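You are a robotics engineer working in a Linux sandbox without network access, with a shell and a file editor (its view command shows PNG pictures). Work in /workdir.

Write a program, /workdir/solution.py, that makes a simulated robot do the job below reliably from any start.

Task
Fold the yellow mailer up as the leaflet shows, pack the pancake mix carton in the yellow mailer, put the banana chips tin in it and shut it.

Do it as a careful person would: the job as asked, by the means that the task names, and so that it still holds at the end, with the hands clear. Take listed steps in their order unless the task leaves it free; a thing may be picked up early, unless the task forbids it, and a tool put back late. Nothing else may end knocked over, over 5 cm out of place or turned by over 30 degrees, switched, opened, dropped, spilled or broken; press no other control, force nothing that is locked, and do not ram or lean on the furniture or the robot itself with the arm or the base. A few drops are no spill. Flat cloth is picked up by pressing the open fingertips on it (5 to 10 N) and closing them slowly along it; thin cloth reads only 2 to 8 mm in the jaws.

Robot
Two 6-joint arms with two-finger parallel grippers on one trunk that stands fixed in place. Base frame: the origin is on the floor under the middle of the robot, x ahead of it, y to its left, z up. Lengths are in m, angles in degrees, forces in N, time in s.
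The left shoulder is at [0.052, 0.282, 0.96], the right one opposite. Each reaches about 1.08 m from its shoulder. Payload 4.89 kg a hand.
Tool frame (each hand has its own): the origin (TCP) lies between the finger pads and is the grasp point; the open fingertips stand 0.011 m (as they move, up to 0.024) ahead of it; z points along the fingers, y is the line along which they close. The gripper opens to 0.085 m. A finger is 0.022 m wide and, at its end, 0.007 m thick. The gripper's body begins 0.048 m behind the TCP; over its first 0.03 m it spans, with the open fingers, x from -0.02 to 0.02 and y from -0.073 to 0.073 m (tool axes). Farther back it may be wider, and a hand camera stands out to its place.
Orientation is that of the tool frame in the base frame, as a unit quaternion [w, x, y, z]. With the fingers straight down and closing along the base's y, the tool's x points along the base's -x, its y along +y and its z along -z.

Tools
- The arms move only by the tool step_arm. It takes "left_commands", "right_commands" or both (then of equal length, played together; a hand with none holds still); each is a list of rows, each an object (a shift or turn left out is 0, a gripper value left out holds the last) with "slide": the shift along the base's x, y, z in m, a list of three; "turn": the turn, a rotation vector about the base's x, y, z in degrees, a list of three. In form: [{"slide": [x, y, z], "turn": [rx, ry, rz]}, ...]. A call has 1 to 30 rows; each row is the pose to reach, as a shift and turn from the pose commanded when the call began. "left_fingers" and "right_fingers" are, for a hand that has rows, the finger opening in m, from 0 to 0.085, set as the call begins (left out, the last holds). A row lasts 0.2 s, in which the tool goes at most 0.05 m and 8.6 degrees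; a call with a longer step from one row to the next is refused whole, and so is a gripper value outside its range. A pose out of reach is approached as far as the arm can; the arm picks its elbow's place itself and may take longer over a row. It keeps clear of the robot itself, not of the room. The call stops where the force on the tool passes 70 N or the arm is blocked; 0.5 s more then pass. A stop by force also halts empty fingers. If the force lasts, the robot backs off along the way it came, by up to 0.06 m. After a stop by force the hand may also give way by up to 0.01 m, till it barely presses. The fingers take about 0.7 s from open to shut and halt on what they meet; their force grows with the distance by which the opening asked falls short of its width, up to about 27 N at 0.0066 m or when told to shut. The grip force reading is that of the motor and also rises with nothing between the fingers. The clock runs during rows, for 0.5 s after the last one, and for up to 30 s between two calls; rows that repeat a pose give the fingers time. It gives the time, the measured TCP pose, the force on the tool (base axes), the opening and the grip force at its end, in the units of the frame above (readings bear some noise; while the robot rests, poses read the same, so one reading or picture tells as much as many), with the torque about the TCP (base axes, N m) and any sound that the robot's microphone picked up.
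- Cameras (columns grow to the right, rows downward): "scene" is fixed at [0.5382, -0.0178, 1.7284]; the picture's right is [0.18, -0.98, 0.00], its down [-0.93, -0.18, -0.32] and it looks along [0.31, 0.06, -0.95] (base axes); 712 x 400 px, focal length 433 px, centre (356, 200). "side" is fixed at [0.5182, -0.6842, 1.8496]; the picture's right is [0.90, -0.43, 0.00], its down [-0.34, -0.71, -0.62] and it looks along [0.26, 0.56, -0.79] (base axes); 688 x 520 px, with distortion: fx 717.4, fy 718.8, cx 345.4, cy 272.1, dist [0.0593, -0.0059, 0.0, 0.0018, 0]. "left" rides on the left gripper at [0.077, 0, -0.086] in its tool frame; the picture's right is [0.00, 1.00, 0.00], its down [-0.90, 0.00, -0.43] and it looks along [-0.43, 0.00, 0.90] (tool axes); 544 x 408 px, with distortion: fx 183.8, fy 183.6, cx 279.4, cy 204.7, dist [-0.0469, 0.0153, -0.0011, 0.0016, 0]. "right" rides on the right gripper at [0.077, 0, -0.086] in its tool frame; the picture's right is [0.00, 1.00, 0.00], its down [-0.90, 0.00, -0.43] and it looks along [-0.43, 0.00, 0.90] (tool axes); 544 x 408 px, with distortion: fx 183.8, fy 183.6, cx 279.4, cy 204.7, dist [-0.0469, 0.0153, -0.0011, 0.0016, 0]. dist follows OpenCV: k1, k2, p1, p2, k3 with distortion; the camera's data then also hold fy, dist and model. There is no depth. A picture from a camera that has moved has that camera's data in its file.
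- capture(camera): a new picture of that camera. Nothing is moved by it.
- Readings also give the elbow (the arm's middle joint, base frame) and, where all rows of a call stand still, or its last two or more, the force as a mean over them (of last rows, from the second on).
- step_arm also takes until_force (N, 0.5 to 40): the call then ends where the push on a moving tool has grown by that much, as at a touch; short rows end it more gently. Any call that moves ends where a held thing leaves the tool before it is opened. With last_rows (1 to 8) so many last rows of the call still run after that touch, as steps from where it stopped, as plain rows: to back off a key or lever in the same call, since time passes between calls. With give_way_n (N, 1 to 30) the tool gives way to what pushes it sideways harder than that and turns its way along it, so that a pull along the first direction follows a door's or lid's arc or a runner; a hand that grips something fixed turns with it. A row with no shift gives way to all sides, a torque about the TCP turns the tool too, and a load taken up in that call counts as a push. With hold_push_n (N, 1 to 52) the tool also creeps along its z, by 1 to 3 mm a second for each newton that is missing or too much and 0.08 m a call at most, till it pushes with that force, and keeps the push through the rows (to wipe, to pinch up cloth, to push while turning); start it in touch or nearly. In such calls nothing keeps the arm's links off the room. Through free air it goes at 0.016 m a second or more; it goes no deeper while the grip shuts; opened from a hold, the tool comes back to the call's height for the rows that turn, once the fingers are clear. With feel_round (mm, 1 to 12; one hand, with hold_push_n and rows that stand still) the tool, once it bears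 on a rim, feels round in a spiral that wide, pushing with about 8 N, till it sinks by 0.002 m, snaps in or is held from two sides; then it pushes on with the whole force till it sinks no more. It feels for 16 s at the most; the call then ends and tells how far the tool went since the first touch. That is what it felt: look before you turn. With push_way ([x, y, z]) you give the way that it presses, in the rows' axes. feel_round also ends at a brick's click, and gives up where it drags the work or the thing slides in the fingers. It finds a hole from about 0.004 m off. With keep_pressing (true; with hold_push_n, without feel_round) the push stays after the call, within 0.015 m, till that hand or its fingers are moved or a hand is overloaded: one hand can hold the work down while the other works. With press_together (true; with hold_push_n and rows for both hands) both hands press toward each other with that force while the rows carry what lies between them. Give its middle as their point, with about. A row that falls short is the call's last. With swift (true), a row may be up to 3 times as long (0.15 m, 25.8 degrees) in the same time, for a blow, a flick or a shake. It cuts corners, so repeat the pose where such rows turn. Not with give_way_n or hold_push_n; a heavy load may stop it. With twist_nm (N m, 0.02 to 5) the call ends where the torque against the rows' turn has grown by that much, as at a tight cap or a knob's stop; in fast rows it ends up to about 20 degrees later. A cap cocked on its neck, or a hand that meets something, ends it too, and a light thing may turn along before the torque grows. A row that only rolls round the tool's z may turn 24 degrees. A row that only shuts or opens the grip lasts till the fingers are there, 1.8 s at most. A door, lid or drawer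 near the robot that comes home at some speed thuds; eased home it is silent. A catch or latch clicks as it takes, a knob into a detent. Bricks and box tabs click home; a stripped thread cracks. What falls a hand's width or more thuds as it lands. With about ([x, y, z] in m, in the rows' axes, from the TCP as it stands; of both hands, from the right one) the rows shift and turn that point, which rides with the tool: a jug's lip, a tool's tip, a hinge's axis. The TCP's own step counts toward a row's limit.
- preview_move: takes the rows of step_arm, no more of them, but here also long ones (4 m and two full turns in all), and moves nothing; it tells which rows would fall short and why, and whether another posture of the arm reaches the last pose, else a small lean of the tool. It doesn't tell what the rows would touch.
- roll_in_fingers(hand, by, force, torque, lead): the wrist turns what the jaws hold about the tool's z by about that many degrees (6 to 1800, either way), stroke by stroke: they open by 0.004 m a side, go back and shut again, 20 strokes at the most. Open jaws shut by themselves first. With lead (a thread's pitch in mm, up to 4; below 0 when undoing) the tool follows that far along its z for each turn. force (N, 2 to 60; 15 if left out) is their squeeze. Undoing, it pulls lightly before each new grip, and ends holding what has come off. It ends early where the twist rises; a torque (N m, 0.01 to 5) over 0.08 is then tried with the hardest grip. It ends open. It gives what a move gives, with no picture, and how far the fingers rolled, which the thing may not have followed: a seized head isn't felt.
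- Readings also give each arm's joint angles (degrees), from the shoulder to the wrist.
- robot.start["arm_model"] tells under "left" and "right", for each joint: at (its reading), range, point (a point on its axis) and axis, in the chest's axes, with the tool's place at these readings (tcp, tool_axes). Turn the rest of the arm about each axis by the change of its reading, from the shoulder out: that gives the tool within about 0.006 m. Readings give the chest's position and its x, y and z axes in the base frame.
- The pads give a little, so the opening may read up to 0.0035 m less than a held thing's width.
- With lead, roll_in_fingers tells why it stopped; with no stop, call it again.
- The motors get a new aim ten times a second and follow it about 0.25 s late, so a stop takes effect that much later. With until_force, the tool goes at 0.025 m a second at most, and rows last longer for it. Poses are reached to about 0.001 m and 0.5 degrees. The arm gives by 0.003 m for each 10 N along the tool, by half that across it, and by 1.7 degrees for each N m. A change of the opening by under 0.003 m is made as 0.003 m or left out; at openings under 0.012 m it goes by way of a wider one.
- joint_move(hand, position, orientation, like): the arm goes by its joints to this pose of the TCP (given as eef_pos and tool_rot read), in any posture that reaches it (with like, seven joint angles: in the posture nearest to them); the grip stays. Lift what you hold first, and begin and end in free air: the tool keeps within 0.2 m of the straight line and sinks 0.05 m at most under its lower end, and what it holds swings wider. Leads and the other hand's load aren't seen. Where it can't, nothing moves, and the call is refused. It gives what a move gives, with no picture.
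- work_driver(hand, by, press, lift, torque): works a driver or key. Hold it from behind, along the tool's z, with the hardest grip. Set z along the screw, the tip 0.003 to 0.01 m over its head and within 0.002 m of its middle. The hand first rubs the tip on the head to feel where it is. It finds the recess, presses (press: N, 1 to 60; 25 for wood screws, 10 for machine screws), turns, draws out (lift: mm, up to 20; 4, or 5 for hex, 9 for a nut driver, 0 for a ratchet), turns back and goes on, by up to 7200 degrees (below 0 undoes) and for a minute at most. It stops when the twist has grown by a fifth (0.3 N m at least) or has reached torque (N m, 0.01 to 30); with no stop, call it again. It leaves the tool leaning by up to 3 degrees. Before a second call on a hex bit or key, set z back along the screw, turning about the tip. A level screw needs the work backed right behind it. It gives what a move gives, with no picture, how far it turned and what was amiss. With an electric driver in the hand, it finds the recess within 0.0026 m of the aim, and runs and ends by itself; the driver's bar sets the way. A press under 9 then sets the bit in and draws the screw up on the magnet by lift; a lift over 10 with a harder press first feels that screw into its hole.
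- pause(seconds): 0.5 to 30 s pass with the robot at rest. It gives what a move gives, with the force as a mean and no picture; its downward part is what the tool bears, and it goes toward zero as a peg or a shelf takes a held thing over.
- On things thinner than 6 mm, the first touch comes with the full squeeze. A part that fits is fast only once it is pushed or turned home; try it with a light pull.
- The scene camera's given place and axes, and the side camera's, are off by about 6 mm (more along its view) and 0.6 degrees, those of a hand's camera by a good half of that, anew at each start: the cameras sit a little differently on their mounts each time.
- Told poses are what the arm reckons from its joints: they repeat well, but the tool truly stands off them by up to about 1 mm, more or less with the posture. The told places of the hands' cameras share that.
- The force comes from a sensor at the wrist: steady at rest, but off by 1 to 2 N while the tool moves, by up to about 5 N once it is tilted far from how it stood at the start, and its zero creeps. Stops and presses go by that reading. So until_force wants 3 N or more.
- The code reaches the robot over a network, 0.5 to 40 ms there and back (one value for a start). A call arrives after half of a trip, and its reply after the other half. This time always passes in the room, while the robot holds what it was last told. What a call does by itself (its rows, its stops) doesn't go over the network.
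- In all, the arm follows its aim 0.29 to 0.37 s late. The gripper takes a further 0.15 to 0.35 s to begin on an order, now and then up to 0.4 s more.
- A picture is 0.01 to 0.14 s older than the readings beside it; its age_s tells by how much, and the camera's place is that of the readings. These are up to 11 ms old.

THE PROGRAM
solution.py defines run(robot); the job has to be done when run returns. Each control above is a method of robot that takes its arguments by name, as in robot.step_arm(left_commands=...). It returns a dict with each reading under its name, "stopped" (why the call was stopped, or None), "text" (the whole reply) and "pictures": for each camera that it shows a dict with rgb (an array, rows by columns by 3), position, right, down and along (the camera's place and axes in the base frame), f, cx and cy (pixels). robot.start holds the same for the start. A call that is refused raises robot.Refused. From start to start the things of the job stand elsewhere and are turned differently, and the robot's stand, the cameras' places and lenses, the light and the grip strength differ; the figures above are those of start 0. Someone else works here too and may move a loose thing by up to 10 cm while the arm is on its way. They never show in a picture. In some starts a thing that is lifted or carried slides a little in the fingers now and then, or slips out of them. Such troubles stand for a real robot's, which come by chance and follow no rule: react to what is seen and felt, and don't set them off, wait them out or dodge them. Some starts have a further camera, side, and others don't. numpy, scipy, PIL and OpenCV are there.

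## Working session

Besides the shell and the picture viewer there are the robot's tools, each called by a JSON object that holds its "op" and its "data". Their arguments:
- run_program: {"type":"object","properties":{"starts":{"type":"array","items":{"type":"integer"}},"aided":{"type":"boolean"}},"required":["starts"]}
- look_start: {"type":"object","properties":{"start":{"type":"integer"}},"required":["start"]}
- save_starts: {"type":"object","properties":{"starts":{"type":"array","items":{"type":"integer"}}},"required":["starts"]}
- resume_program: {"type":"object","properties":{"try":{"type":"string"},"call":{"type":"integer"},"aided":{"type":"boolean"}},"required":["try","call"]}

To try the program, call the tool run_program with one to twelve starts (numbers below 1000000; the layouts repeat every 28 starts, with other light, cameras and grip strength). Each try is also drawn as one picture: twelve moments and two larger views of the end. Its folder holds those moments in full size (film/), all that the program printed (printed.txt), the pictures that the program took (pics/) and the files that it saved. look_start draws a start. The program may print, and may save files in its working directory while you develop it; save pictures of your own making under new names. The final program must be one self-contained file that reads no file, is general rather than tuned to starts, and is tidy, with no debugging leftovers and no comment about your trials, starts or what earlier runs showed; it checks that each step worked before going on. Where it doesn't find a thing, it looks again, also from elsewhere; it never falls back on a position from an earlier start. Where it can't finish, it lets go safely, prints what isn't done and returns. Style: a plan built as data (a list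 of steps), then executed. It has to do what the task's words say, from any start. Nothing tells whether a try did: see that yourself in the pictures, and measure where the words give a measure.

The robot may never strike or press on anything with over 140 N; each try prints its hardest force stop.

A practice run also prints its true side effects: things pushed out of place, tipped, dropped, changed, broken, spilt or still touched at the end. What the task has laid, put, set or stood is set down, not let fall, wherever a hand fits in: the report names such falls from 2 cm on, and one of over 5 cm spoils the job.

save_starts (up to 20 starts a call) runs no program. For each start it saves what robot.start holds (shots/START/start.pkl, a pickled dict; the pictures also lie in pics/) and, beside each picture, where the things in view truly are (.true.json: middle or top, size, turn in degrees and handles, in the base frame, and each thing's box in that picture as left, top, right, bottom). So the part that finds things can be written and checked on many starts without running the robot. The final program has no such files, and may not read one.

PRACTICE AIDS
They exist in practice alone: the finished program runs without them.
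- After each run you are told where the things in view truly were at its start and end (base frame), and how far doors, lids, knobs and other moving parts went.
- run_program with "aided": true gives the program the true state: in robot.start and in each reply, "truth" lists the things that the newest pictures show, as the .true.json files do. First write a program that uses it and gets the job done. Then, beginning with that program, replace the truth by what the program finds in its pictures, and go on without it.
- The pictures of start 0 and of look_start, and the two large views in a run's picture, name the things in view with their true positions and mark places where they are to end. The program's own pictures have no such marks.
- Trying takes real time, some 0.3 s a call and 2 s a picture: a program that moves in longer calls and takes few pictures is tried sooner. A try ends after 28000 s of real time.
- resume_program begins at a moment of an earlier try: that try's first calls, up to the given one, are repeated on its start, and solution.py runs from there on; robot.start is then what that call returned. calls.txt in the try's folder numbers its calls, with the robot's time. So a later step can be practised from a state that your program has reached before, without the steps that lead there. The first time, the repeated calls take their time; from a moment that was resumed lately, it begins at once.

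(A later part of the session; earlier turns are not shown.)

```bash
cd /workdir; ls; ls dev; for s in 45 48; do echo "#### $s"; sed -n '/===== 1[5-9]/,/===== 20/p' runs/025_start$s/log.txt | cut -c1-200 | head -120; done
```

```text
__pycache__
dev
geo.py
l.png
l2.png
m.png
mont.py
pics
runs
shots
show.py
solution.py
start0
a.txt
aided_v1.py
b.txt
build.sh
core.py
dev.py
e1.py
e2.py
e3.py
e4.py
e5.py
e6.py
edge.py
exp.sh
job.py
lib0.py
log.txt
main.py
old
p.sh
rest.py
sight.py
sim.py
steps.py
steps_v1.py
sub.py
sum.sh
t.py
t0.py
t1.py
t2.py
t3.py
t4.py
t5.py
t6.py
tl.py
v0.py
v1.py
v10.py
v11.py
v12.py
v13.py
v2.py
v3.py
v4.py
v5.py
v6.py
v7.py
v8.py
v9.py
viz.py
#### 45
===== 15 slide_back () time 286.6 edge 651.0 lane 20.0
  slide_back:3 |  | 1,0 0 L0,0,0 R1,-2,6 w0.0,9.6 
  slide_back:4 |  | -19,21 -7 L0,0,0 R3,-4,7 w0.0,9.6 
LOOK 34 slide_back:4 err [-1.3 -1.4  0. ]  fit 0.79 0.5s
  slide_back:5 |  | 0,1 -0 L0,0,0 R0,-1,-2 w0.0,30.4 
  slide_back:6 |  | 0,1 -0 L0,0,0 R0,0,-1 w0.0,30.4 
LOOK 35 slide_back:7 err [-0.3 -1.6 -0.4]  fit 0.86 0.5s
===== 16 pack (Thing(name='pancake time 294.6 edge 651.0 lane 20.0
  FIND green 0 (array([885.9, 400.3, 740. ]), 174) true [885. 394. 750.] -6.0 0
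  pack:2 |  | 0,2 0 L1,0,1 R0,0,-1 w80.4,30.4 
  FIND green 0 (array([884.3, 396. , 740. ]), 174) true [885. 394. 750.] -6.0 0
  pack:2 |  | 0,2 0 L0,-1,0 R-1,0,-1 w80.4,30.4 
  FIND green 0 (array([884. , 396.1, 740. ]), 174) true [885. 394. 750.] -6.0 0
  pack:2 |  | 0,2 0 L1,0,0 R-1,0,-1 w80.4,30.4 
  FIND green 0 (array([884.1, 396. , 740. ]), 174) true [885. 394. 750.] -6.0 0
  pack:2 |  | 0,2 0 L0,0,0 R0,0,-1 w54.8,30.4 
  pack:2 |  | 0,2 0 L-1,-1,-1 R-1,0,0 w54.8,30.4 
  pack:3 |  | 0,2 0 L0,0,-1 R0,0,0 w54.8,30.4 
LOOK 40 pack:3 err [-0.2 -0.7 -0.5]  fit 0.87 0.5s
  FIND green 30 None true [717. 248. 780.] -90.0 0
  pack:3 |  | 0,1 0 L0,0,-1 R0,0,-1 w54.8,30.4 
  pack:3 | fw=90 | 0,3 0 L-1,-2,6 R0,0,0 w54.8,30.4 
  pack:3 | lid=-2 | 0,5 -1 L1,0,0 R0,0,-1 w61.2,30.4 
  pack:3 |  | 0,3 0 L0,0,-1 R0,0,-1 w61.2,30.4 
LOOK 41 pack:3 err [-1.5  0.8 -1.2]  fit 0.81 0.5s
  FIND green 2.9 (array([722.7,  39.1, 742.9]), 88) true [722.  39. 753.] -92.0 0
  pack:3 |  | 1,-1 1 L1,-1,0 R0,0,-1 w61.2,30.4 
===== 17 pack (Thing(name='banana  time 321.6 edge 651.0 lane 20.0
  FIND red 0 (array([ 887.7, -344.7,  740. ]), 117) true [ 888. -346.  749.] -112.0 0
  pack:2 |  | 1,-1 1 L0,-1,0 R0,0,0 w61.2,80.4 
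  FIND red 0 (array([ 889.1, -345.1,  740. ]), 135) true [ 888. -346.  749.] -112.0 0
  pack:2 |  | 1,-1 1 L0,-1,0 R0,0,-1 w61.2,80.4 
  FIND red 0 (array([ 889.3, -345.1,  740. ]), 135) true [ 888. -346.  749.] -112.0 0
  pack:2 |  | 1,-1 1 L0,-1,0 R0,0,0 w61.2,80.4 
  FIND red 0 (array([ 889.2, -345.5,  740. ]), 135) true [ 888. -346.  749.] -112.0 0
  pack:2 |  | 1,-1 1 L0,-1,0 R0,1,0 w61.2,53.6 
  pack:2 |  | 1,-1 1 L0,-1,0 R0,0,-1 w61.2,53.6 
  pack:3 |  | 1,-1 1 L0,0,-1 R0,0,-1 w61.2,53.6 
LOOK 46 pack:3 err [-1.4 -0.4 -0.8]  fit 0.63 1.6s
  FIND red 30 (array([ 716.3, -171.2,  770. ]), 138) true [ 715. -172.  779.] -113.0 0
  pack:3 |  | 1,0 1 L0,-1,0 R0,-1,0 w61.2,50.4 STOPPED stopped in row 5 (right hand): the held thing left the tool; the commanded pose is now the measured one
  pack:3 |  | 1,0 1 L0,-1,0 R0,-1,-1 w61.2,64.3 
  pack:3 |  | 1,0 1 L0,-1,0 R0,0,-1 w61.2,64.3 
LOOK 47 pack:3 err [-0.8 -0.5 -0.8]  fit 0.77 0.5s
  FIND red 22.9 (array([ 710.7, -181.6,  762.9]), 90) true [ 715. -164.  749.] -117.0 0
  pack:3 |  | 1,0 1 L0,0,0 R0,0,-1 w61.2,64.3 
LOOK 48 pack:5 err [-1.  -1.  -1.2]  fit 0.76 0.5s
  FIND red 22.9 (array([ 709.2, -182.4,  762.9]), 90) true [ 715. -164.  749.] -117.0 0
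  FIND red 0 (array([ 714.3, -161.7,  740. ]), 72) true [ 715. -164.  749.] -117.0 0
  pack:2 |  | 1,1 1 L0,-1,1 R0,0,0 w61.2,80.4 
  FIND red 0 (array([ 715.1, -162.9,  740. ]), 135) true [ 715. -164.  749.] -117.0 0
  pack:2 |  | 1,1 1 L0,-1,0 R0,0,0 w61.2,80.4 
  FIND red 0 (array([ 714.6, -164.2,  740. ]), 153) true [ 715. -164.  749.] -117.0 0
  pack:2 |  | 1,1 1 L0,-1,0 R0,0,0 w61.2,80.4 
  FIND red 0 (array([ 715.5, -163.2,  740. ]), 0) true [ 715. -164.  749.] -117.0 0
  pack:2 |  | 1,1 1 L0,-1,0 R0,0,3 w61.2,52.8 
  pack:2 |  | 1,1 1 L0,-1,0 R0,0,-1 w61.2,52.8 
  pack:3 |  | 1,1 1 L0,-1,0 R0,0,-1 w61.2,52.8 
LOOK 53 pack:3 err [-1.2 -0.3 -0.8]  fit 0.63 1.6s
  FIND red 30 (array([ 714.1, -171.7,  770. ]), 139) true [ 714. -172.  778.] -118.0 0
  pack:3 |  | 1,0 1 L0,-1,0 R0,0,-1 w61.2,52.8 
  pack:3 |  | 1,0 1 L0,-1,0 R0,0,0 w61.2,52.8 
  pack:3 |  | 1,0 1 L0,-1,0 R0,0,0 w61.2,64.0 
  pack:3 |  | 1,0 1 L0,-1,0 R0,0,0 w61.2,64.0 
LOOK 54 pack:3 err [-0.7 -1.3 -0.7]  fit 0.72 0.5s
  FIND red 22.9 (array([715.4,  38.6, 762.9]), 90) true [714.  38. 772.] -118.0 0
  pack:3 |  | 1,1 1 L0,0,-1 R0,0,-1 w61.2,64.0 
===== 18 fold_wing (1,) time 366.0 edge 651.0 lane 20.0
  fold_wing:11 |  | 1,1 1 L0,0,0 R-1,0,-1 w24.0,64.0 
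LOOK 55 fold_wing:11 err [-1.4 -0.9 -1.2]  fit 0.71 1.6s
  fold_wing:11 |  | 1,1 1 L0,0,0 R-1,1,-1 w24.0,64.0 
  fold_wing:11 |  | 1,0 0 L0,0,0 R-1,0,0 w2.9,64.0 
  fold_wing:11 |  | 1,0 0 L0,-3,8 R-1,0,-1 w2.9,64.0 
  fold_wing:11 |  | 1,0 0 L-1,-5,17 R-1,0,-1 w3.2,64.0 
  fold_wing:13 |  | 1,0 0 L-1,-4,17 R0,1,0 w3.2,0.0 
  fold_wing:14 | rw=164 lid=-4 | 1,0 0 L-2,-3,16 R3,-3,-2 w3.2,0.0 
  fold_wing:15w |  | 1,0 0 L-2,-2,16 R2,-3,-1 w3.2,0.0 
  fold_wing:16 | rw=97 lid=-1 | 2,0 0 L-3,-2,16 R0,0,-1 w3.2,0.0 
LOOK 56 fold_wing:18 err [-1.9 -0.1 -0.6]  fit 0.83 0.7s
  fold_wing:19 |  | 2,0 1 L1,0,0 R0,0,-2 w24.0,0.0 
  fold_wing:20 |  | 2,0 1 L0,-1,-1 R0,0,-1 w24.0,0.0 
LOOK 57 fold_wing:21 err [-1.4 -0.8 -0.6]  fit 0.83 0.6s
===== 19 fold_wing (-1,) time 402.0 edge 651.0 lane 20.0
  fold_wing:11 |  | 1,1 1 L0,-1,-1 R0,0,0 w24.0,24.0 
LOOK 58 fold_wing:11 err [-1.5  0.2 -0.6]  fit 0.83 0.6s
  fold_wing:11 |  | 2,0 1 L0,-1,-1 R0,0,0 w24.0,24.0 
  fold_wing:11 |  | 2,0 1 L0,-1,-1 R-1,0,0 w24.0,3.2 
  fold_wing:11 |  | 2,0 1 L0,-1,-1 R1,-2,10 w24.0,2.9 
  fold_wing:11 |  | 2,0 1 L0,-1,-1 R2,-4,16 w24.0,2.9 
  fold_wing:11 |  | 2,0 1 L0,-1,-1 R2,-4,18 w24.0,2.9 
  fold_wing:13 |  | 2,1 1 L-1,0,1 R2,-4,18 w0.0,2.9 
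  fold_wing:14 | lw=159 lid=-4 | 2,1 -0 L1,-1,-1 R1,-2,17 w0.0,2.9 
  fold_wing:15w |  | 2,1 -0 L2,0,1 R1,-2,18 w0.0,2.9 
  fold_wing:16 | lw=94 lid=-1 | 2,1 -0 L0,0,0 R2,-3,18 w0.0,2.9 
LOOK 59 fold_wing:18 err [-0.9 -0.4  0.6] lw+7 fit 0.81 0.6s
  fold_wing:19 |  | 1,0 0 L0,0,1 R-1,0,0 w0.0,24.0 
  fold_wing:20 |  | 1,0 0 L0,0,1 R-1,0,0 w0.0,24.0 
LOOK 60 fold_wing:21 err [-1.3  0.3 -1. ] lw+7 fit 0.85 0.6s
===== 20 hold_corner () time 441.6 edge 651.0 lane 20.0
#### 48
===== 15 slide_back () time 287.2 edge 650.0 lane 20.0
  slide_back:3 |  | 0,1 -0 L0,0,0 R0,0,7 w0.0,9.5 
  slide_back:4 |  | -19,19 -7 L0,0,0 R3,2,9 w0.0,9.5 
LOOK 31 slide_back:4 err [-0.6 -1.8 -0. ]  fit 0.74 0.5s
  slide_back:5 |  | 0,2 0 L0,0,0 R1,2,1 w0.0,30.5 
  slide_back:6 |  | 0,2 0 L0,0,0 R0,0,1 w0.0,30.5 
LOOK 32 slide_back:7 err [-0.2 -1.8 -0.1]  fit 0.82 0.5s
===== 16 pack (Thing(name='pancake time 294.6 edge 650.0 lane 20.0
  FIND green 0 (array([810.2, 356.3, 740. ]), 113) true [810. 355. 750.] 113.0 0
  pack:2 |  | 0,2 0 L-1,0,0 R0,0,1 w80.5,30.5 
  FIND green 0 (array([809. , 355.2, 740. ]), 113) true [810. 355. 750.] 113.0 0
  pack:2 |  | 0,2 0 L0,0,0 R-1,0,1 w80.5,30.5 
  FIND green 0 (array([809.1, 355.2, 740. ]), 113) true [810. 355. 750.] 113.0 0
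  pack:2 |  | 0,2 0 L0,0,0 R0,0,1 w80.5,30.5 
  FIND green 0 (array([809.2, 355. , 740. ]), 113) true [810. 355. 750.] 113.0 0
  pack:2 |  | 0,2 0 L0,0,0 R-1,0,1 w54.8,30.5 
  pack:2 |  | 0,2 0 L0,1,-1 R0,0,1 w54.8,30.5 
  pack:3 |  | 0,2 0 L-1,0,-1 R0,0,1 w54.8,30.5 
LOOK 37 pack:3 err [ 0.  -1.7 -0.3]  fit 0.74 0.5s
  FIND green 30 (array([717.5, 250.4, 770. ]), 90) true [717. 249. 779.] 90.0 0
  pack:3 |  | 0,2 0 L0,1,-1 R0,0,1 w54.8,30.5 
  pack:3 |  | 0,5 0 L-1,0,0 R-1,0,1 w54.8,30.5 STOPPED stopped in row 3 (left hand): the force on the tool changed by as much as was asked; the commanded pose now lies on the row's line, as far along 
  pack:3 |  | 0,5 0 L-1,0,0 R0,0,0 w60.5,30.5 
  pack:3 |  | 0,4 0 L0,0,-1 R0,0,1 w60.5,30.5 
LOOK 38 pack:3 err [-0.3 -1.2 -0.5]  fit 0.84 0.5s
  FIND green 2.9 (array([717. ,  37.1, 742.9]), 90) true [719.  37. 753.] 90.0 0
  pack:3 |  | 0,1 0 L0,0,0 R0,-1,1 w60.5,30.5 
===== 17 pack (Thing(name='banana  time 321.4 edge 650.0 lane 20.0
  FIND red 0 (array([ 871.1, -282. ,  740. ]), 117) true [ 873. -283.  749.] -109.0 0
  pack:2 |  | 0,1 0 L0,0,0 R-1,0,0 w60.5,80.0 
  FIND red 0 (array([ 872.6, -282.1,  740. ]), 135) true [ 873. -283.  749.] -109.0 0
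  pack:2 |  | 0,1 0 L0,0,0 R-1,-1,0 w60.5,80.5 
  FIND red 0 (array([ 872.8, -282.1,  740. ]), 135) true [ 873. -283.  749.] -109.0 0
  pack:2 |  | 0,1 0 L0,0,0 R0,0,1 w60.5,80.0 
  FIND red 0 (array([ 873.1, -282.1,  740. ]), 135) true [ 873. -283.  749.] -109.0 0
  pack:2 |  | 0,1 0 L0,0,0 R0,0,1 w60.5,53.5 
  pack:2 |  | 0,1 0 L0,0,0 R0,0,0 w60.5,53.5 
  pack:3 |  | 0,1 0 L0,-1,0 R-1,0,0 w60.5,53.5 
LOOK 43 pack:3 err [-0.4 -2.1 -0. ]  fit 0.73 0.5s
  FIND red 30 (array([ 714.5, -171.5,  770. ]), 135) true [ 716. -172.  779.] -109.0 0
  pack:3 |  | 0,2 0 L0,0,0 R-1,0,1 w60.5,53.5 
  pack:3 |  | 0,2 0 L0,0,0 R-1,0,1 w60.5,53.5 
  pack:3 |  | 0,2 0 L0,0,0 R0,0,1 w60.5,64.5 
  pack:3 |  | 0,2 0 L0,0,0 R-1,0,1 w60.5,64.5 
LOOK 44 pack:3 err [-0.2 -2.3 -0. ]  fit 0.76 0.5s
  FIND red 22.9 (array([714.6,  39.9, 762.9]), 0) true [713.  39. 772.] -109.0 0
  pack:3 |  | 0,2 0 L0,0,0 R-1,0,1 w60.5,64.5 
===== 18 fold_wing (1,) time 348.0 edge 650.0 lane 20.0
  fold_wing:11 |  | 0,2 0 L-1,0,0 R-1,0,1 w24.5,64.5 
LOOK 45 fold_wing:11 err [-0.3 -1.8 -0.3]  fit 0.79 0.5s
  fold_wing:11 |  | 0,2 0 L0,0,0 R-1,0,1 w24.5,64.5 
  fold_wing:11 | fw=90 | 0,0 0 L0,0,0 R-1,0,1 w2.7,64.5 
  fold_wing:11 |  | 0,0 0 L-1,-3,11 R-2,0,1 w2.7,64.5 
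  fold_wing:11 |  | 0,0 0 L-1,-4,17 R-1,0,1 w3.2,64.5 
  fold_wing:13 |  | 0,0 0 L-1,-4,17 R-1,0,-4 w3.2,0.0 
  fold_wing:14 | rw=162 lid=-4 | 0,0 0 L0,-3,17 R2,1,-1 w3.2,0.0 
  fold_wing:15w |  | 0,0 0 L-1,-2,17 R1,2,-1 w3.2,0.0 
  fold_wing:16 | rw=96 lid=-2 | 0,0 0 L-2,-3,17 R-1,1,-5 w3.2,0.0 
LOOK 46 fold_wing:18 err [-0.6 -0.4 -0.5]  fit 0.83 0.6s
  fold_wing:19 |  | 1,0 0 L-1,0,0 R-1,1,-4 w24.0,0.0 
  fold_wing:20 |  | 1,0 0 L0,0,-1 R0,1,-4 w24.0,0.0 
LOOK 47 fold_wing:21 err [-1.  -1.8 -0.2]  fit 0.78 0.6s
===== 19 fold_wing (-1,) time 385.1 edge 650.0 lane 20.0
  fold_wing:11 |  | 1,2 0 L-1,0,0 R0,0,0 w24.0,24.0 
LOOK 48 fold_wing:11 err [-0.5 -1.6  0.4]  fit 0.75 0.6s
  fold_wing:11 |  | 1,2 -0 L0,0,0 R-1,0,0 w24.0,24.0 
  fold_wing:11 |  | 0,-1 -0 L-1,0,0 R0,1,0 w24.0,2.7 
  fold_wing:11 |  | 0,-1 -0 L0,0,0 R1,-2,10 w24.0,2.7 
  fold_wing:11 |  | 0,-1 -0 L0,0,0 R1,-4,16 w24.0,2.7 
  fold_wing:11 |  | 0,-1 -0 L-1,0,0 R2,-5,20 w24.0,2.7 
  fold_wing:13 |  | -1,-1 -0 L-2,-2,-1 R2,-5,20 w0.0,2.7 
  fold_wing:14 | lw=163 lid=-4 | 0,0 -0 L-2,0,1 R1,-3,20 w0.0,3.2 
  fold_wing:15w |  | 0,0 -0 L-2,0,1 R1,-3,20 w0.0,3.2 
  fold_wing:16 |  | 0,0 -0 L0,-1,-1 R3,-4,20 w0.0,3.2 
LOOK 49 fold_wing:18 err [-0.6 -0.7  0.3]  fit 0.68 1.5s
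  fold_wing:19 | lw=97 lid=-1 | 1,1 -0 L-1,-1,0 R-1,0,0 w0.0,24.0 
  fold_wing:20 |  | 1,1 -0 L-1,-1,0 R-1,0,0 w0.0,24.0 
LOOK 50 fold_wing:21 err [-1.4 -1.1  0.3]  fit 0.73 0.6s
===== 20 hold_corner () time 426.6 edge 650.0 lane 20.0
```

```bash
cd /workdir/dev; wc -l core.py sight.py job.py steps.py main.py; cat main.py; cat build.sh
```

```text
  176 core.py
  282 sight.py
  108 job.py
  535 steps.py
   51 main.py
 1152 total


# ---------------------------------------------------------------- the plan

PLAN = [
    ('find the blank and the things', survey),
    ('square the blank up', square_up),
    ('fold up the back wall', fold_back_wall),
    ('fold up the front wall', fold_front_wall),
    ('turn in the right front ear', fold_ear, 1, -1),
    ('turn in the right back ear', fold_ear, 1, 1),
    ('bring the right flap over the edge', bring_over_edge, 1, (1, -1)),
    ('raise the right wall', raise_side_wall, 1),
    ('roll the right wall over its ears', roll_side_wall, 1),
    ('take hold of the right wall', change_hands),
    ('turn in the left front ear', fold_ear, -1, -1),
    ('turn in the left back ear', fold_ear, -1, 1),
    ('bring the left flap over the edge', bring_over_edge, -1, (1,)),
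    ('raise the left wall', raise_side_wall, -1),
    ('roll the left wall over its ears', roll_side_wall, -1),
    ('slide the tray in from the edge', slide_back),
    ('pack the pancake mix carton', pack, CARTON),
    ('pack the banana chips tin', pack, TIN),
    ("turn in the lid's right wing", fold_wing, 1),
    ("turn in the lid's left wing", fold_wing, -1),
    ('hold the mailer down', hold_corner),
    ('crease the tuck flap', fold_tuck_flap),
    ('shut the lid', shut_lid),
    ('take the hands away', stand_back),
]


def let_go(job):
    """Open the fingers a little and draw the hands back the way they point."""
    arms = job.arms
    for side in HAND:
        arms.aim[side] = arms.pose(side)
        arms.attempt({}, {side: min(85, arms.opening(side) + 15)})
        arms.attempt({side: [arms.shifted(side, -80 * arms.aim[side][1][:, 2])]}, step=15, until_force=15)


def run(robot):
    job = Job(robot)
    for number, (_, action, *arguments) in enumerate(PLAN):
        try:
            action(job, *arguments)
        except (Trouble, robot.Refused) as trouble:
            let_go(job)
            print(f'Stopped, as {trouble}. Not done: ' + '; '.join(step[0] for step in PLAN[number:]) + '.')
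            return
    print('The mailer is folded, packed and shut.')
#!/bin/bash
# build.sh final | build.sh DRIVE [FIRST LAST]
cd /workdir/dev
cat core.py sight.py job.py steps.py main.py > ../solution.py
if [ "$1" != final ]; then
  echo "DRIVE, FIRST, LAST, RESUME = '$1', ${2:-0}, ${3:-99}, None" >> ../solution.py
  cat dev.py >> ../solution.py
fi
python3 -m py_compile ../solution.py
```

```bash
cd /workdir/dev; cat core.py sight.py
```

```text
"""Fold a roll-end mailer from its flat blank, pack a carton and a tin in it and shut it.

Lengths are in mm and angles in degrees. The mailer's frame has its origin on the table under the
middle of the base, x towards its right side wall and y towards its back wall. Sides, and the hands
that work there, are 1 for right and -1 for left. Card springs back by about two fifths of a fold,
so every crease is bent well past its final angle and held there for a while.
"""
import copy
import itertools
import re
from collections import namedtuple

import cv2
import numpy as np
from scipy.spatial.transform import Rotation

X, Y, Z = np.eye(3)
TABLE = 740.0
CARD = 2.9
CARRY = 30
HAND = {1: 'right', -1: 'left'}

# grip: the opening that holds it gently; grip_height: of the fingertips over its bottom; floor: what it will lie on
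Thing = namedtuple('Thing', 'name colour size grip grip_height floor')
CARTON = Thing('pancake mix carton', 'green', (110, 55, 20), 53, 10, CARD)
TIN = Thing('banana chips tin', 'red', (54, 54, 18), 50, 4, CARD + 20)


class Trouble(Exception):
    """A step did not work."""


def require(fine, complaint):
    if not fine:
        raise Trouble(complaint)


def sin(deg):
    return np.sin(np.radians(deg))


def cos(deg):
    return np.cos(np.radians(deg))


def unit(v):
    return np.asarray(v, float) / np.linalg.norm(v)


def sweep(start, end, by=10):
    return np.linspace(start, end, int(np.ceil(abs(end - start) / by)) + 1)


def turn(axis, deg):
    return cv2.Rodrigues(unit(axis) * np.radians(float(deg)))[0]


def turn_between(R0, R1):
    return Rotation.from_matrix(R1 @ R0.T).as_rotvec(degrees=True)


SQUARE = turn(Z, -90)
DOWN = np.diag([-1.0, 1, -1])


# ---------------------------------------------------------------- hands

def tool(heading, dip, roll=0):
    """Fingers pointing along a heading (0 to the back, 90 to the right), dip degrees below level.

    With no roll the camera is on the under side; a positive roll brings it round to the fingers' right.
    """
    level = np.array([[0, -1, 0], [0, 0, 1], [-1, 0, 0]], float)
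    return turn(Z, -heading) @ turn(X, -dip) @ level @ turn(Z, -roll)


def tip_length(opening):
    """How far the fingertips stand ahead of the tool's origin."""
    return np.sqrt(57.5 ** 2 - (opening / 2 - 5.7) ** 2) - 33


def tip_extent(R, way, depth=7):
    """How far the last `depth` mm of the shut fingers stand out from the middle of their tips along `way`."""
    x, y, z = R.T @ way
    return max(a * abs(x) + b * abs(y) + c * z for a, b, c in ((9.7, 3.9, 0), (11, 5.4, -2), (11, 6.3, -depth)))


class Arms:
    """Moves the hands; a pose is a place and the tool's axes, a path a list of poses."""

    def __init__(self, robot):
        self.robot = robot
        self.reply = robot.start
        self.aim = {side: self.pose(side) for side in HAND}
        self.clicks = 0

    def read(self, side, name):
        return np.array(self.reply[f'{HAND[side]}_{name}'])

    def pose(self, side):
        return self.read(side, 'eef_pos') * 1000, Rotation.from_quat(np.roll(self.read(side, 'tool_rot'), -1)).as_matrix()

    def force(self, side):
        return self.read(side, 'mean force' if f'{HAND[side]}_mean force' in self.reply else 'wrist_force')

    def opening(self, side):
        return float(self.read(side, 'gripper_width')) * 1000

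    def shifted(self, side, by):
        p, R = self.aim[side]
        return p + by, R

    def rows(self, side, path, step, swing):
        p, R = self.aim[side]
        rows = []
        for q, Q in path:
            w = turn_between(R, Q)
            n = max(1, int(np.ceil(max(np.linalg.norm(q - p) / step, np.linalg.norm(w) / swing) - 1e-6)))
            rows += [(p + (q - p) * i / n, cv2.Rodrigues(np.radians(w) * i / n)[0] @ R) for i in range(1, n + 1)]
            p, R = q, Q
        return rows

    def attempt(self, paths, fingers=(), step=45, swing=8.4, carrying=False, **options):
        """Go along the paths, setting the fingers' openings on the way; tells why if that ends early.

        Card that slides off the fingers halts the robot as a lost load does: unless carrying, both hands then go on.
        """
        fingers = dict(fingers)
        paths = {**{side: [self.aim[side]] * 4 for side in fingers}, **paths}
        while any(paths.values()):
            rows = {side: self.rows(side, path or [self.aim[side]], step, swing) for side, path in paths.items()}
            count, call = min(30, max(map(len, rows.values()))), dict(options)
            for side, own in rows.items():
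                own += own[-1:] * (count - len(own))
                p, R = self.aim[side]
                call[f'{HAND[side]}_commands'] = [
                    {'slide': ((q - p) / 1000).tolist(), 'turn': turn_between(R, Q).tolist()} for q, Q in own[:count]]
            call.update({f'{HAND[side]}_fingers': opening / 1000 for side, opening in fingers.items()})
            self.reply = self.robot.step_arm(**call)
            self.clicks += self.reply['text'].count('click')
            why = self.reply['stopped']
            if why:
                held_at, self.aim = self.aim, {side: self.pose(side) for side in HAND}
                if carrying or 'left the tool' not in why:
                    return why
                row = int(re.search(r'row (\d+)|$', why)[1] or count)
                paths = {side: rows[side][min(row, len(rows[side]) - 1):] if side in rows else [held_at[side]] for side in HAND}
                continue
            self.aim.update({side: own[count - 1] for side, own in rows.items()})
            if any(np.linalg.norm(self.pose(side)[0] - self.aim[side][0]) > 25 for side in rows):
                self.aim.update({side: self.pose(side) for side in rows})
                return 'a hand fell short of its place'
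            paths, fingers = {side: own[count:] for side, own in rows.items()}, {}
        return None

    def move(self, paths, fingers=(), **options):
        why = self.attempt(paths, fingers, **options)
        require(not why, why)

    def set_fingers(self, side, opening):
        self.move({}, {side: opening})

    def wait(self, seconds):
        self.reply = self.robot.pause(seconds=seconds)

    def press(self, free, newtons):
        """Lower the hands, whose readings in free air are given, until each bears down with so many newtons."""
        for _ in range(5):
            missing = {side: newtons - (self.force(side) - zero)[2] for side, zero in free.items()}
            if all(abs(short) < 1 + 0.12 * newtons for short in missing.values()):
                return
            self.move({side: [self.shifted(side, -Z * np.clip(short / 3, -5, 5))] * 2 for side, short in missing.items()}, step=3)
        require(max(missing.values()) < newtons / 2, 'a hand finds nothing to bear on')


# ---------------------------------------------------------------- eyes

def flat_blank():
    """Panel by panel: the panel it hangs on, a point and the direction of its crease, and its outline."""
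    def across(*half):
        return [*half, *[(-u, v) for u, v in half[::-1]]]

    panels = {'base': (None, (0, 0), X, across((88, -54), (88, 54))),
              'front wall': ('base', (0, -54), -X, across((86, -117), (86, -54))),
              'back wall': ('base', (0, 54), X, across((86, 54), (86, 117))),
              'lid': ('back wall', (0, 117.1), X, across((78, 117), (78, 221.7))),
              'tuck flap': ('lid', (0, 221.7), X, across((73.3, 221.7), (73.3, 259), (70.6, 269), (63.3, 276.6), (53.3, 279.4)))}
    ear = np.array([(85.3, 57.8), (131, 57.8), (135.3, 61.5), (135.3, 100), (110, 114), (85.3, 115.6)])
    wing = [(78, 119), (88, 121.5), (100, 127.5), (110, 135.5), (120, 146.5), (131.5, 165), (131.5, 197.5), (78, 216)]
    for side, hand in HAND.items():
        for name, parent, u, outline in (
                ('front ear', 'front wall', 85, ear * (1, -1)),
                ('back ear', 'back wall', 85, ear),
                ('outer wall', 'base', 88.3, [(88, -55.8), (151.4, -55.8), (151.4, 55.8), (88, 55.8)]),
                ('wall top', f'{hand} outer wall', 151.4, [(151.4, -52), (158.1, -52), (158.1, 52), (151.4, 52)]),
                ('inner wall', f'{hand} wall top', 158.1, [(158.1, -52), (221, -49), (221, 49), (158.1, 52)]),
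                ('wing', 'lid', 77, wing)):
            panels[f'{hand} {name}'] = parent, (side * u, 0), -side * Y, np.array(outline) * (side, 1)
    return panels


def rim_points(panels, spacing=4):
    """Points along the panels' edges, with the edges' directions and the panels' numbers."""
    points, directions, owners = [], [], []
    for number, (_, _, _, outline) in enumerate(panels.values()):
        corners = np.pad(np.array(outline, float), ((0, 0), (0, 1)))
        for a, b in zip(corners, np.roll(corners, -1, 0)):
            count = max(2, int(np.linalg.norm(b - a) / spacing))
            points += [a + (b - a) * (i + 0.5) / count for i in range(count)]
            directions += [unit(b - a)] * count
            owners += [number] * count
    return np.array(points), np.array(directions), np.array(owners)


PANELS = flat_blank()
CREASES = list(PANELS)[1:]
STATE = ['x', 'y', 'yaw', *CREASES]
RIM, RIM_DIRECTION, RIM_OWNER = rim_points(PANELS)
CAMERAS = {'scene': (6, 6, 10, 0.6, 0.6, 0.6), 'side': (6, 6, 10, 0.6, 0.6, 0.6),
           'left': (3, 3, 4, 0.35, 0.35, 0.35), 'right': (3, 3, 4, 0.35, 0.35, 0.35)}
PICTURE_DOUBT = np.array([0.5, 0.5, 0.7, 0.1, 0.1, 0.1, 0.3])


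def panel_frames(state):
    """The axes and the origins of all panels for a place, a turn and the creases' angles."""
    frames = {'base': (turn(Z, state[2]), np.array([state[0], state[1], TABLE + CARD / 2]))}
    for name, angle in zip(CREASES, state[3:]):
        parent, point, axis, _ = PANELS[name]
        (R, origin), bend, point = frames[parent], turn(axis, angle), np.array([*point, 0])
        frames[name] = R @ bend, origin + R @ (point - bend @ point)
    return [np.array(part) for part in zip(*frames.values())]


def placed(frames, points, owners):
    return np.einsum('nij,nj->ni', frames[0][owners], points) + frames[1][owners]


def filled(shape, faces):
    """A mask of all panels, from the pixels of their rim points."""
    mask = np.zeros(shape, np.uint8)
    for number in range(len(PANELS)):
        pixels = faces[:, RIM_OWNER == number].reshape(-1, 2)
        pixels = pixels[~np.isnan(pixels[:, 0])]
        if len(pixels) > 2:
            cv2.fillConvexPoly(mask, cv2.convexHull(np.round(pixels * 8).astype(np.int32)), 1, shift=3)
    return mask.astype(np.float32)


class View:
    """A picture, with the correction found for its camera's mount."""

    def __init__(self, camera, picture, mount):
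        self.camera, self.picture, self.mount = camera, picture, mount
        self.axes = np.array([picture['right'], picture['down'], picture['along']]).T
        self.position = np.array(picture['position']) * 1000
        self.colour = cv2.GaussianBlur(picture['rgb'].astype(np.float32), (0, 0), 0.7)
        red, green, blue = self.colour.transpose(2, 0, 1)
        light = np.maximum(red, green) + 40
        self.yellow = (np.minimum(red, green) - blue) / light
        self.green = (green - red) / light * (green > blue)
        self.red = (red - green - np.abs(green - blue)) / light
        self.robot = ((light < 85) | (blue > red + 25)).astype(np.float32)

    def project(self, points, nudge=0):
        """Pixels of the points; those behind the camera or far beside it become NaN."""
        mount, picture = self.mount + nudge, self.picture
        local = (points - self.position) @ self.axes
        local = local - mount[:3] - np.cross(np.radians(mount[3:]), local)
        depth = np.where(local[..., 2] > 0.4 * np.hypot(local[..., 0], local[..., 1]), local[..., 2], np.nan)
        x, y = local[..., 0] / depth, local[..., 1] / depth
        k1, k2, p1, p2, k3 = picture.get('dist', np.zeros(5))
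        r = x * x + y * y
        x, y = x * k + 2 * p1 * x * y + p2 * (r + 2 * x * x), y * k + 2 * p2 * x * y + p1 * (r + 2 * y * y)
        return np.stack([picture['f'] * x + picture['cx'], picture.get('fy', picture['f']) * y + picture['cy']], -1) - 0.5

    @staticmethod
    def sample(image, pixels, outside=np.nan):
        pixels = np.nan_to_num(pixels, nan=-9).astype(np.float32)
        return cv2.remap(image, pixels[..., 0], pixels[..., 1], cv2.INTER_LINEAR, borderValue=(outside,) * 3)

    def map(self, image, xs, ys, height):
        """The image laid on a level plane: rows along x, columns along y."""
        x, y = np.meshgrid(xs, ys, indexing='ij')
        return self.sample(image, self.project(np.stack([x, y, x * 0 + TABLE + height], -1)))

    def faces(self, frames):
        return np.array([self.project(placed(frames, RIM + face * CARD / 2 * Z, RIM_OWNER)) for face in (-1, 1)])

    def outline(self, frames):
        """The rim points on the mailer's outline: their numbers, places on their panels, pixels and outward normals."""
        faces = self.faces(frames)
        tangent = self.project(placed(frames, RIM + RIM_DIRECTION - CARD / 2 * Z, RIM_OWNER)) - faces[0]
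        normal = tangent[:, ::-1] * (1, -1) / (np.linalg.norm(tangent, axis=1)[:, None] + 1e-9)
        mask = filled(self.yellow.shape, faces)
        covered = self.sample(mask, faces.mean(0)[:, None] + normal[:, None] * np.array([[-1.], [1.]]) * (
            2.5 + np.abs(np.sum((faces[1] - faces[0]) * normal, 1)) / 2)[:, None, None])
        normal *= np.sign(covered[:, :1] - covered[:, 1:])
        chosen = np.flatnonzero(np.abs(covered[:, 0] - covered[:, 1]) > 0.8)
        upper = (np.sum((faces[1] - faces[0]) * normal, 1) > 0)[chosen].astype(int)
        return chosen, RIM[chosen] + np.outer(upper - 0.5, CARD * Z), faces[upper, chosen], normal[chosen]

    def edges(self, pixels, normals, reach):
        """For each point, how far along its normal the yellow ends, and how clearly."""
        offsets = np.arange(-np.ceil(reach.max()) - 2, np.ceil(reach.max()) + 2.1, 0.5)
        lines = pixels[:, None] + normals[:, None] * offsets[:, None]
        yellow, robot = self.sample(self.yellow, lines), self.sample(self.robot, lines)
        drop = np.nan_to_num(yellow[:, :-4] - yellow[:, 4:])
        offsets, before, top, after = offsets[4:-4], drop[:, 1:-3], drop[:, 2:-2], drop[:, 3:-1]
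        away = np.abs(offsets) / reach[:, None]
        merit = top * (1 - away ** 2 / 2) * ((top >= before) & (top > after) & (away <= 1) & (yellow[:, :-8] > 0.15) & (robot[:, 8:] < 0.5))
        best = np.arange(len(pixels)), merit.argmax(1)
        between = (after - before)[best] / np.maximum(2 * top - before - after, 1e-6)[best] / 4
        found = merit[best] > 0
        return (offsets[best[1]] + between) * found, np.clip((top[best] - 0.02) / 0.05, 0, 1) * found


class Sight:
    """What is known of the mailer's place and creases, and of the cameras' mounts, kept by a Kalman filter."""

    def __init__(self):
        self.mean = np.zeros(len(STATE) + 6 * len(CAMERAS))
        self.spread = np.diag(np.concatenate([np.full(len(STATE), 0.3), *CAMERAS.values()]) ** 2)
        self.mounts = {camera: len(STATE) + 6 * i + np.arange(6) for i, camera in enumerate(CAMERAS)}
        self.share = 0

    def __getitem__(self, name):
        return self.mean[STATE.index(name)]

    def expect(self, name, value, doubt):
        i = STATE.index(name)
        self.mean[i] = value
        self.spread[i], self.spread[:, i], self.spread[i, i] = 0, 0, doubt ** 2

    def loosen(self, name, doubt):
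        self.spread[STATE.index(name), STATE.index(name)] += doubt ** 2

    def view(self, camera, picture):
        return View(camera, picture, self.mean[self.mounts[camera]])

    def searched(self, views):
        """The guess for a mailer of the known shape that may lie anywhere on the table."""
        xs, ys, half = np.arange(250., 1350, 4), np.arange(-750., 750, 4), 76
        state = self.mean[:len(STATE)].copy()
        height = placed(panel_frames(state), RIM, RIM_OWNER)[:, 2].max() - TABLE
        slopes = {}
        for view in views:
            if view.position[2] > TABLE + 3 * height + 100:
                slope = np.nan_to_num(np.gradient(np.clip(view.map(view.yellow, xs, ys, CARD), 0.1, 0.6)))
                slopes[view] = (slope / (np.linalg.norm(slope, axis=0) + 0.04)).astype(np.float32)

        def match(yaw):
            rim, score = placed(panel_frames([*state[:2], yaw, *state[3:]]), RIM, RIM_OWNER), 0
            for view, slope in slopes.items():
                rays = rim - view.position
                cells = (view.position + rays * (TABLE + CARD / 2 - view.position[2]) / rays[:, 2:])[:, :2] - state[:2]
                shape = filled((2 * half + 1,) * 2, (cells / 4 + half)[None, :, ::-1])
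                wanted = np.gradient(cv2.GaussianBlur(shape, (0, 0), 1.3))
                score = score + sum(cv2.matchTemplate(a, b, cv2.TM_CCORR) for a, b in zip(slope, wanted))
            i, j = np.unravel_index(score.argmax(), score.shape)
            return score.max(), xs[i + half], ys[j + half], yaw

        state[:3] = max(map(match, range(0, 360, 4)))[1:]
        guess = copy.deepcopy(self)
        for name, value, doubt in zip(STATE, max(map(match, state[2] + np.arange(-12, 13, 2)))[1:], (10, 10, 3)):
            guess.expect(name, value, doubt)
        return guess

    def misfit(self, view, state, own, spread, shrink):
        """The outline's distances from the yellow's edges in one view, their slopes and weights, and which of them meet."""
        frames = panel_frames(state)
        numbers, points, pixels, normals = view.outline(frames)
        if len(numbers) < 12 or view.position[2] < TABLE + 10:
            return None
        world = placed(frames, points, RIM_OWNER[numbers])
        moved = [view.project(placed(panel_frames(state + step), points, RIM_OWNER[numbers])) for step in 0.1 * np.eye(len(state))]
        moved += [view.project(world, step) for step in 0.1 * np.eye(6)]
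        slopes = np.nan_to_num(np.sum((np.array(moved) - pixels) * normals, -1).T / 0.1)
        reach = 2 + shrink * np.clip(2.5 * np.sqrt(np.sum(slopes @ spread * slopes, 1)), 1, 30)
        distance, clear = view.edges(pixels, normals, reach)
        distance = distance - 0.3 - own[6]
        scale = view.picture['f'] / np.linalg.norm(world - view.position, axis=1)
        weight = clear / (1 + (distance / (0.3 * reach + 0.3 * scale)) ** 2) ** 2 / (1.2 ** 2 + (1.5 * scale) ** 2)
        hidden = view.sample(view.robot, pixels[:, None] + normals[:, None] * np.array([[-2.], [2.]]), 1).max(1) > 0.5
        return distance, slopes, weight, (clear * (np.abs(distance) < 1.2 + scale))[~hidden]

    def fitted(self, views, angles=()):
        """What is known once the outline is fitted to the views, beginning from these angles of some creases."""
        fit = copy.deepcopy(self)
        for crease, angle in dict(angles).items():
            fit.expect(crease, angle, 8)
        size, count = len(fit.mean), len(STATE)
        prior = np.concatenate([fit.mean, np.zeros(7 * len(views))])
        firmness = np.diag(np.concatenate([np.zeros(size), np.tile(PICTURE_DOUBT ** -2, len(views))]))
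        firmness[:size, :size] = np.linalg.inv(fit.spread)
        guess = prior.copy()
        for shrink in (1, 1, 0.7, 0.7, 0.45, 0.45, 0.25, 0.25, 0.1, 0, 0):
            normal, pull, met = firmness.copy(), firmness @ (prior - guess), [np.zeros(1)]
            for i, view in enumerate(views):
                own = size + 7 * i + np.arange(7)
                shared = np.concatenate([np.arange(count), fit.mounts[view.camera]])
                view.mount = guess[shared[count:]] + guess[own[:6]]
                found = fit.misfit(view, guess[:count], guess[own], fit.spread[np.ix_(shared, shared)], shrink)
                if found:
                    distance, slopes, weight, hits = found
                    slopes = np.hstack([slopes, slopes[:, count:], np.ones((len(slopes), 1))])
                    used = np.concatenate([shared, own])
                    normal[np.ix_(used, used)] += slopes.T * weight @ slopes
                    pull[used] += slopes.T @ (weight * distance)
                    met.append(hits)
            guess += np.linalg.solve(normal, pull)
        fit.mean, fit.spread = guess[:size], np.linalg.inv(normal)[:size, :size]
        fit.share = np.concatenate(met).mean()
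        return fit

    def shows_card(self, views, crease, angle):
        """Whether the views show card where a panel would stand out from the rest, were its crease at that angle."""
        state, seen = self.mean[:len(STATE)], [np.zeros(50)]
        known, other = panel_frames(state), panel_frames(np.where(np.array(STATE) == crease, angle, state))
        for view in views:
            rest, whole = (filled(view.yellow.shape, view.faces(frames)) for frames in (known, other))
            seen.append(view.yellow[(whole > cv2.dilate(rest, None)) & (view.robot < 0.5)] > 0.35)
        return np.concatenate(seen).mean() > 0.45


def find_table_edge(views):
    """The x of the table's front edge: where the floor gives way to the wood."""
    xs, ys = np.arange(450., 800), np.arange(-340., 480, 8)
    total = np.zeros(len(xs) - 6)
    for view in views:
        colour = view.map(view.colour, xs, ys, 0)
        warmth = (colour[..., 0] - colour[..., 2]) / (colour[..., 0] + 40)
        rise = np.clip(warmth[6:] - warmth[:-6], -0.08, 0.08) + 0.2 * np.minimum(np.abs(np.log(
            (colour[6:, :, 0] + 20) / (colour[:-6, :, 0] + 20))), 0.4)
        total += np.nan_to_num(rise).sum(1)
    return xs[3 + cv2.GaussianBlur(total[None], (0, 0), 2).argmax()]


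def find_thing(views, colour, size, floor=0):
    """The middle and the long side's direction of a green or red thing of that size, from the nearest view that shows it whole."""
    xs, ys = np.arange(450., 1150, 1.5), np.arange(-650., 750, 1.5)
    sightings = []
    for view in views:
        mask = (view.map(getattr(view, colour), xs, ys, floor + size[2] / 2) > {'green': 0.1, 'red': 0.22}[colour]).astype(np.uint8)
        mask = cv2.morphologyEx(mask, cv2.MORPH_CLOSE, np.ones((9, 9), np.uint8))
        for contour in cv2.findContours(mask, cv2.RETR_EXTERNAL, cv2.CHAIN_APPROX_SIMPLE)[0]:
            corners = cv2.boxPoints(cv2.minAreaRect(contour))[:, ::-1] * 1.5 + (xs[0], ys[0])
            long, short = sorted((corners[1] - corners[0], corners[2] - corners[1]), key=np.linalg.norm, reverse=True)
            yaw, middle = np.degrees(np.arctan2(long[1], long[0])), np.array([*corners.mean(0), TABLE + floor])
            ray = turn(Z, -yaw) @ (middle + Z * size[2] / 2 - view.position)
            rays = ray + size / 2 * np.array(list(itertools.product((-1, 1), repeat=3)))
            cast = rays * ray[2] / rays[:, 2:] - ray
            low, high = cast.min(0), cast.max(0)
            excess = np.linalg.norm([long, short], axis=1) - (high - low)[:2]
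            if ray[2] < -40 and np.all(excess < (8, 18)) and np.all(excess + (high - low - size)[:2] > -8):
                doubt = np.linalg.norm(ray) / view.picture['f'] + np.abs(excess).sum() / 4
                sightings.append((doubt, middle - turn(Z, yaw) @ (low + high) / 2, yaw))
    return min(sightings, key=lambda sighting: sighting[0])[1:] if sightings else None
```

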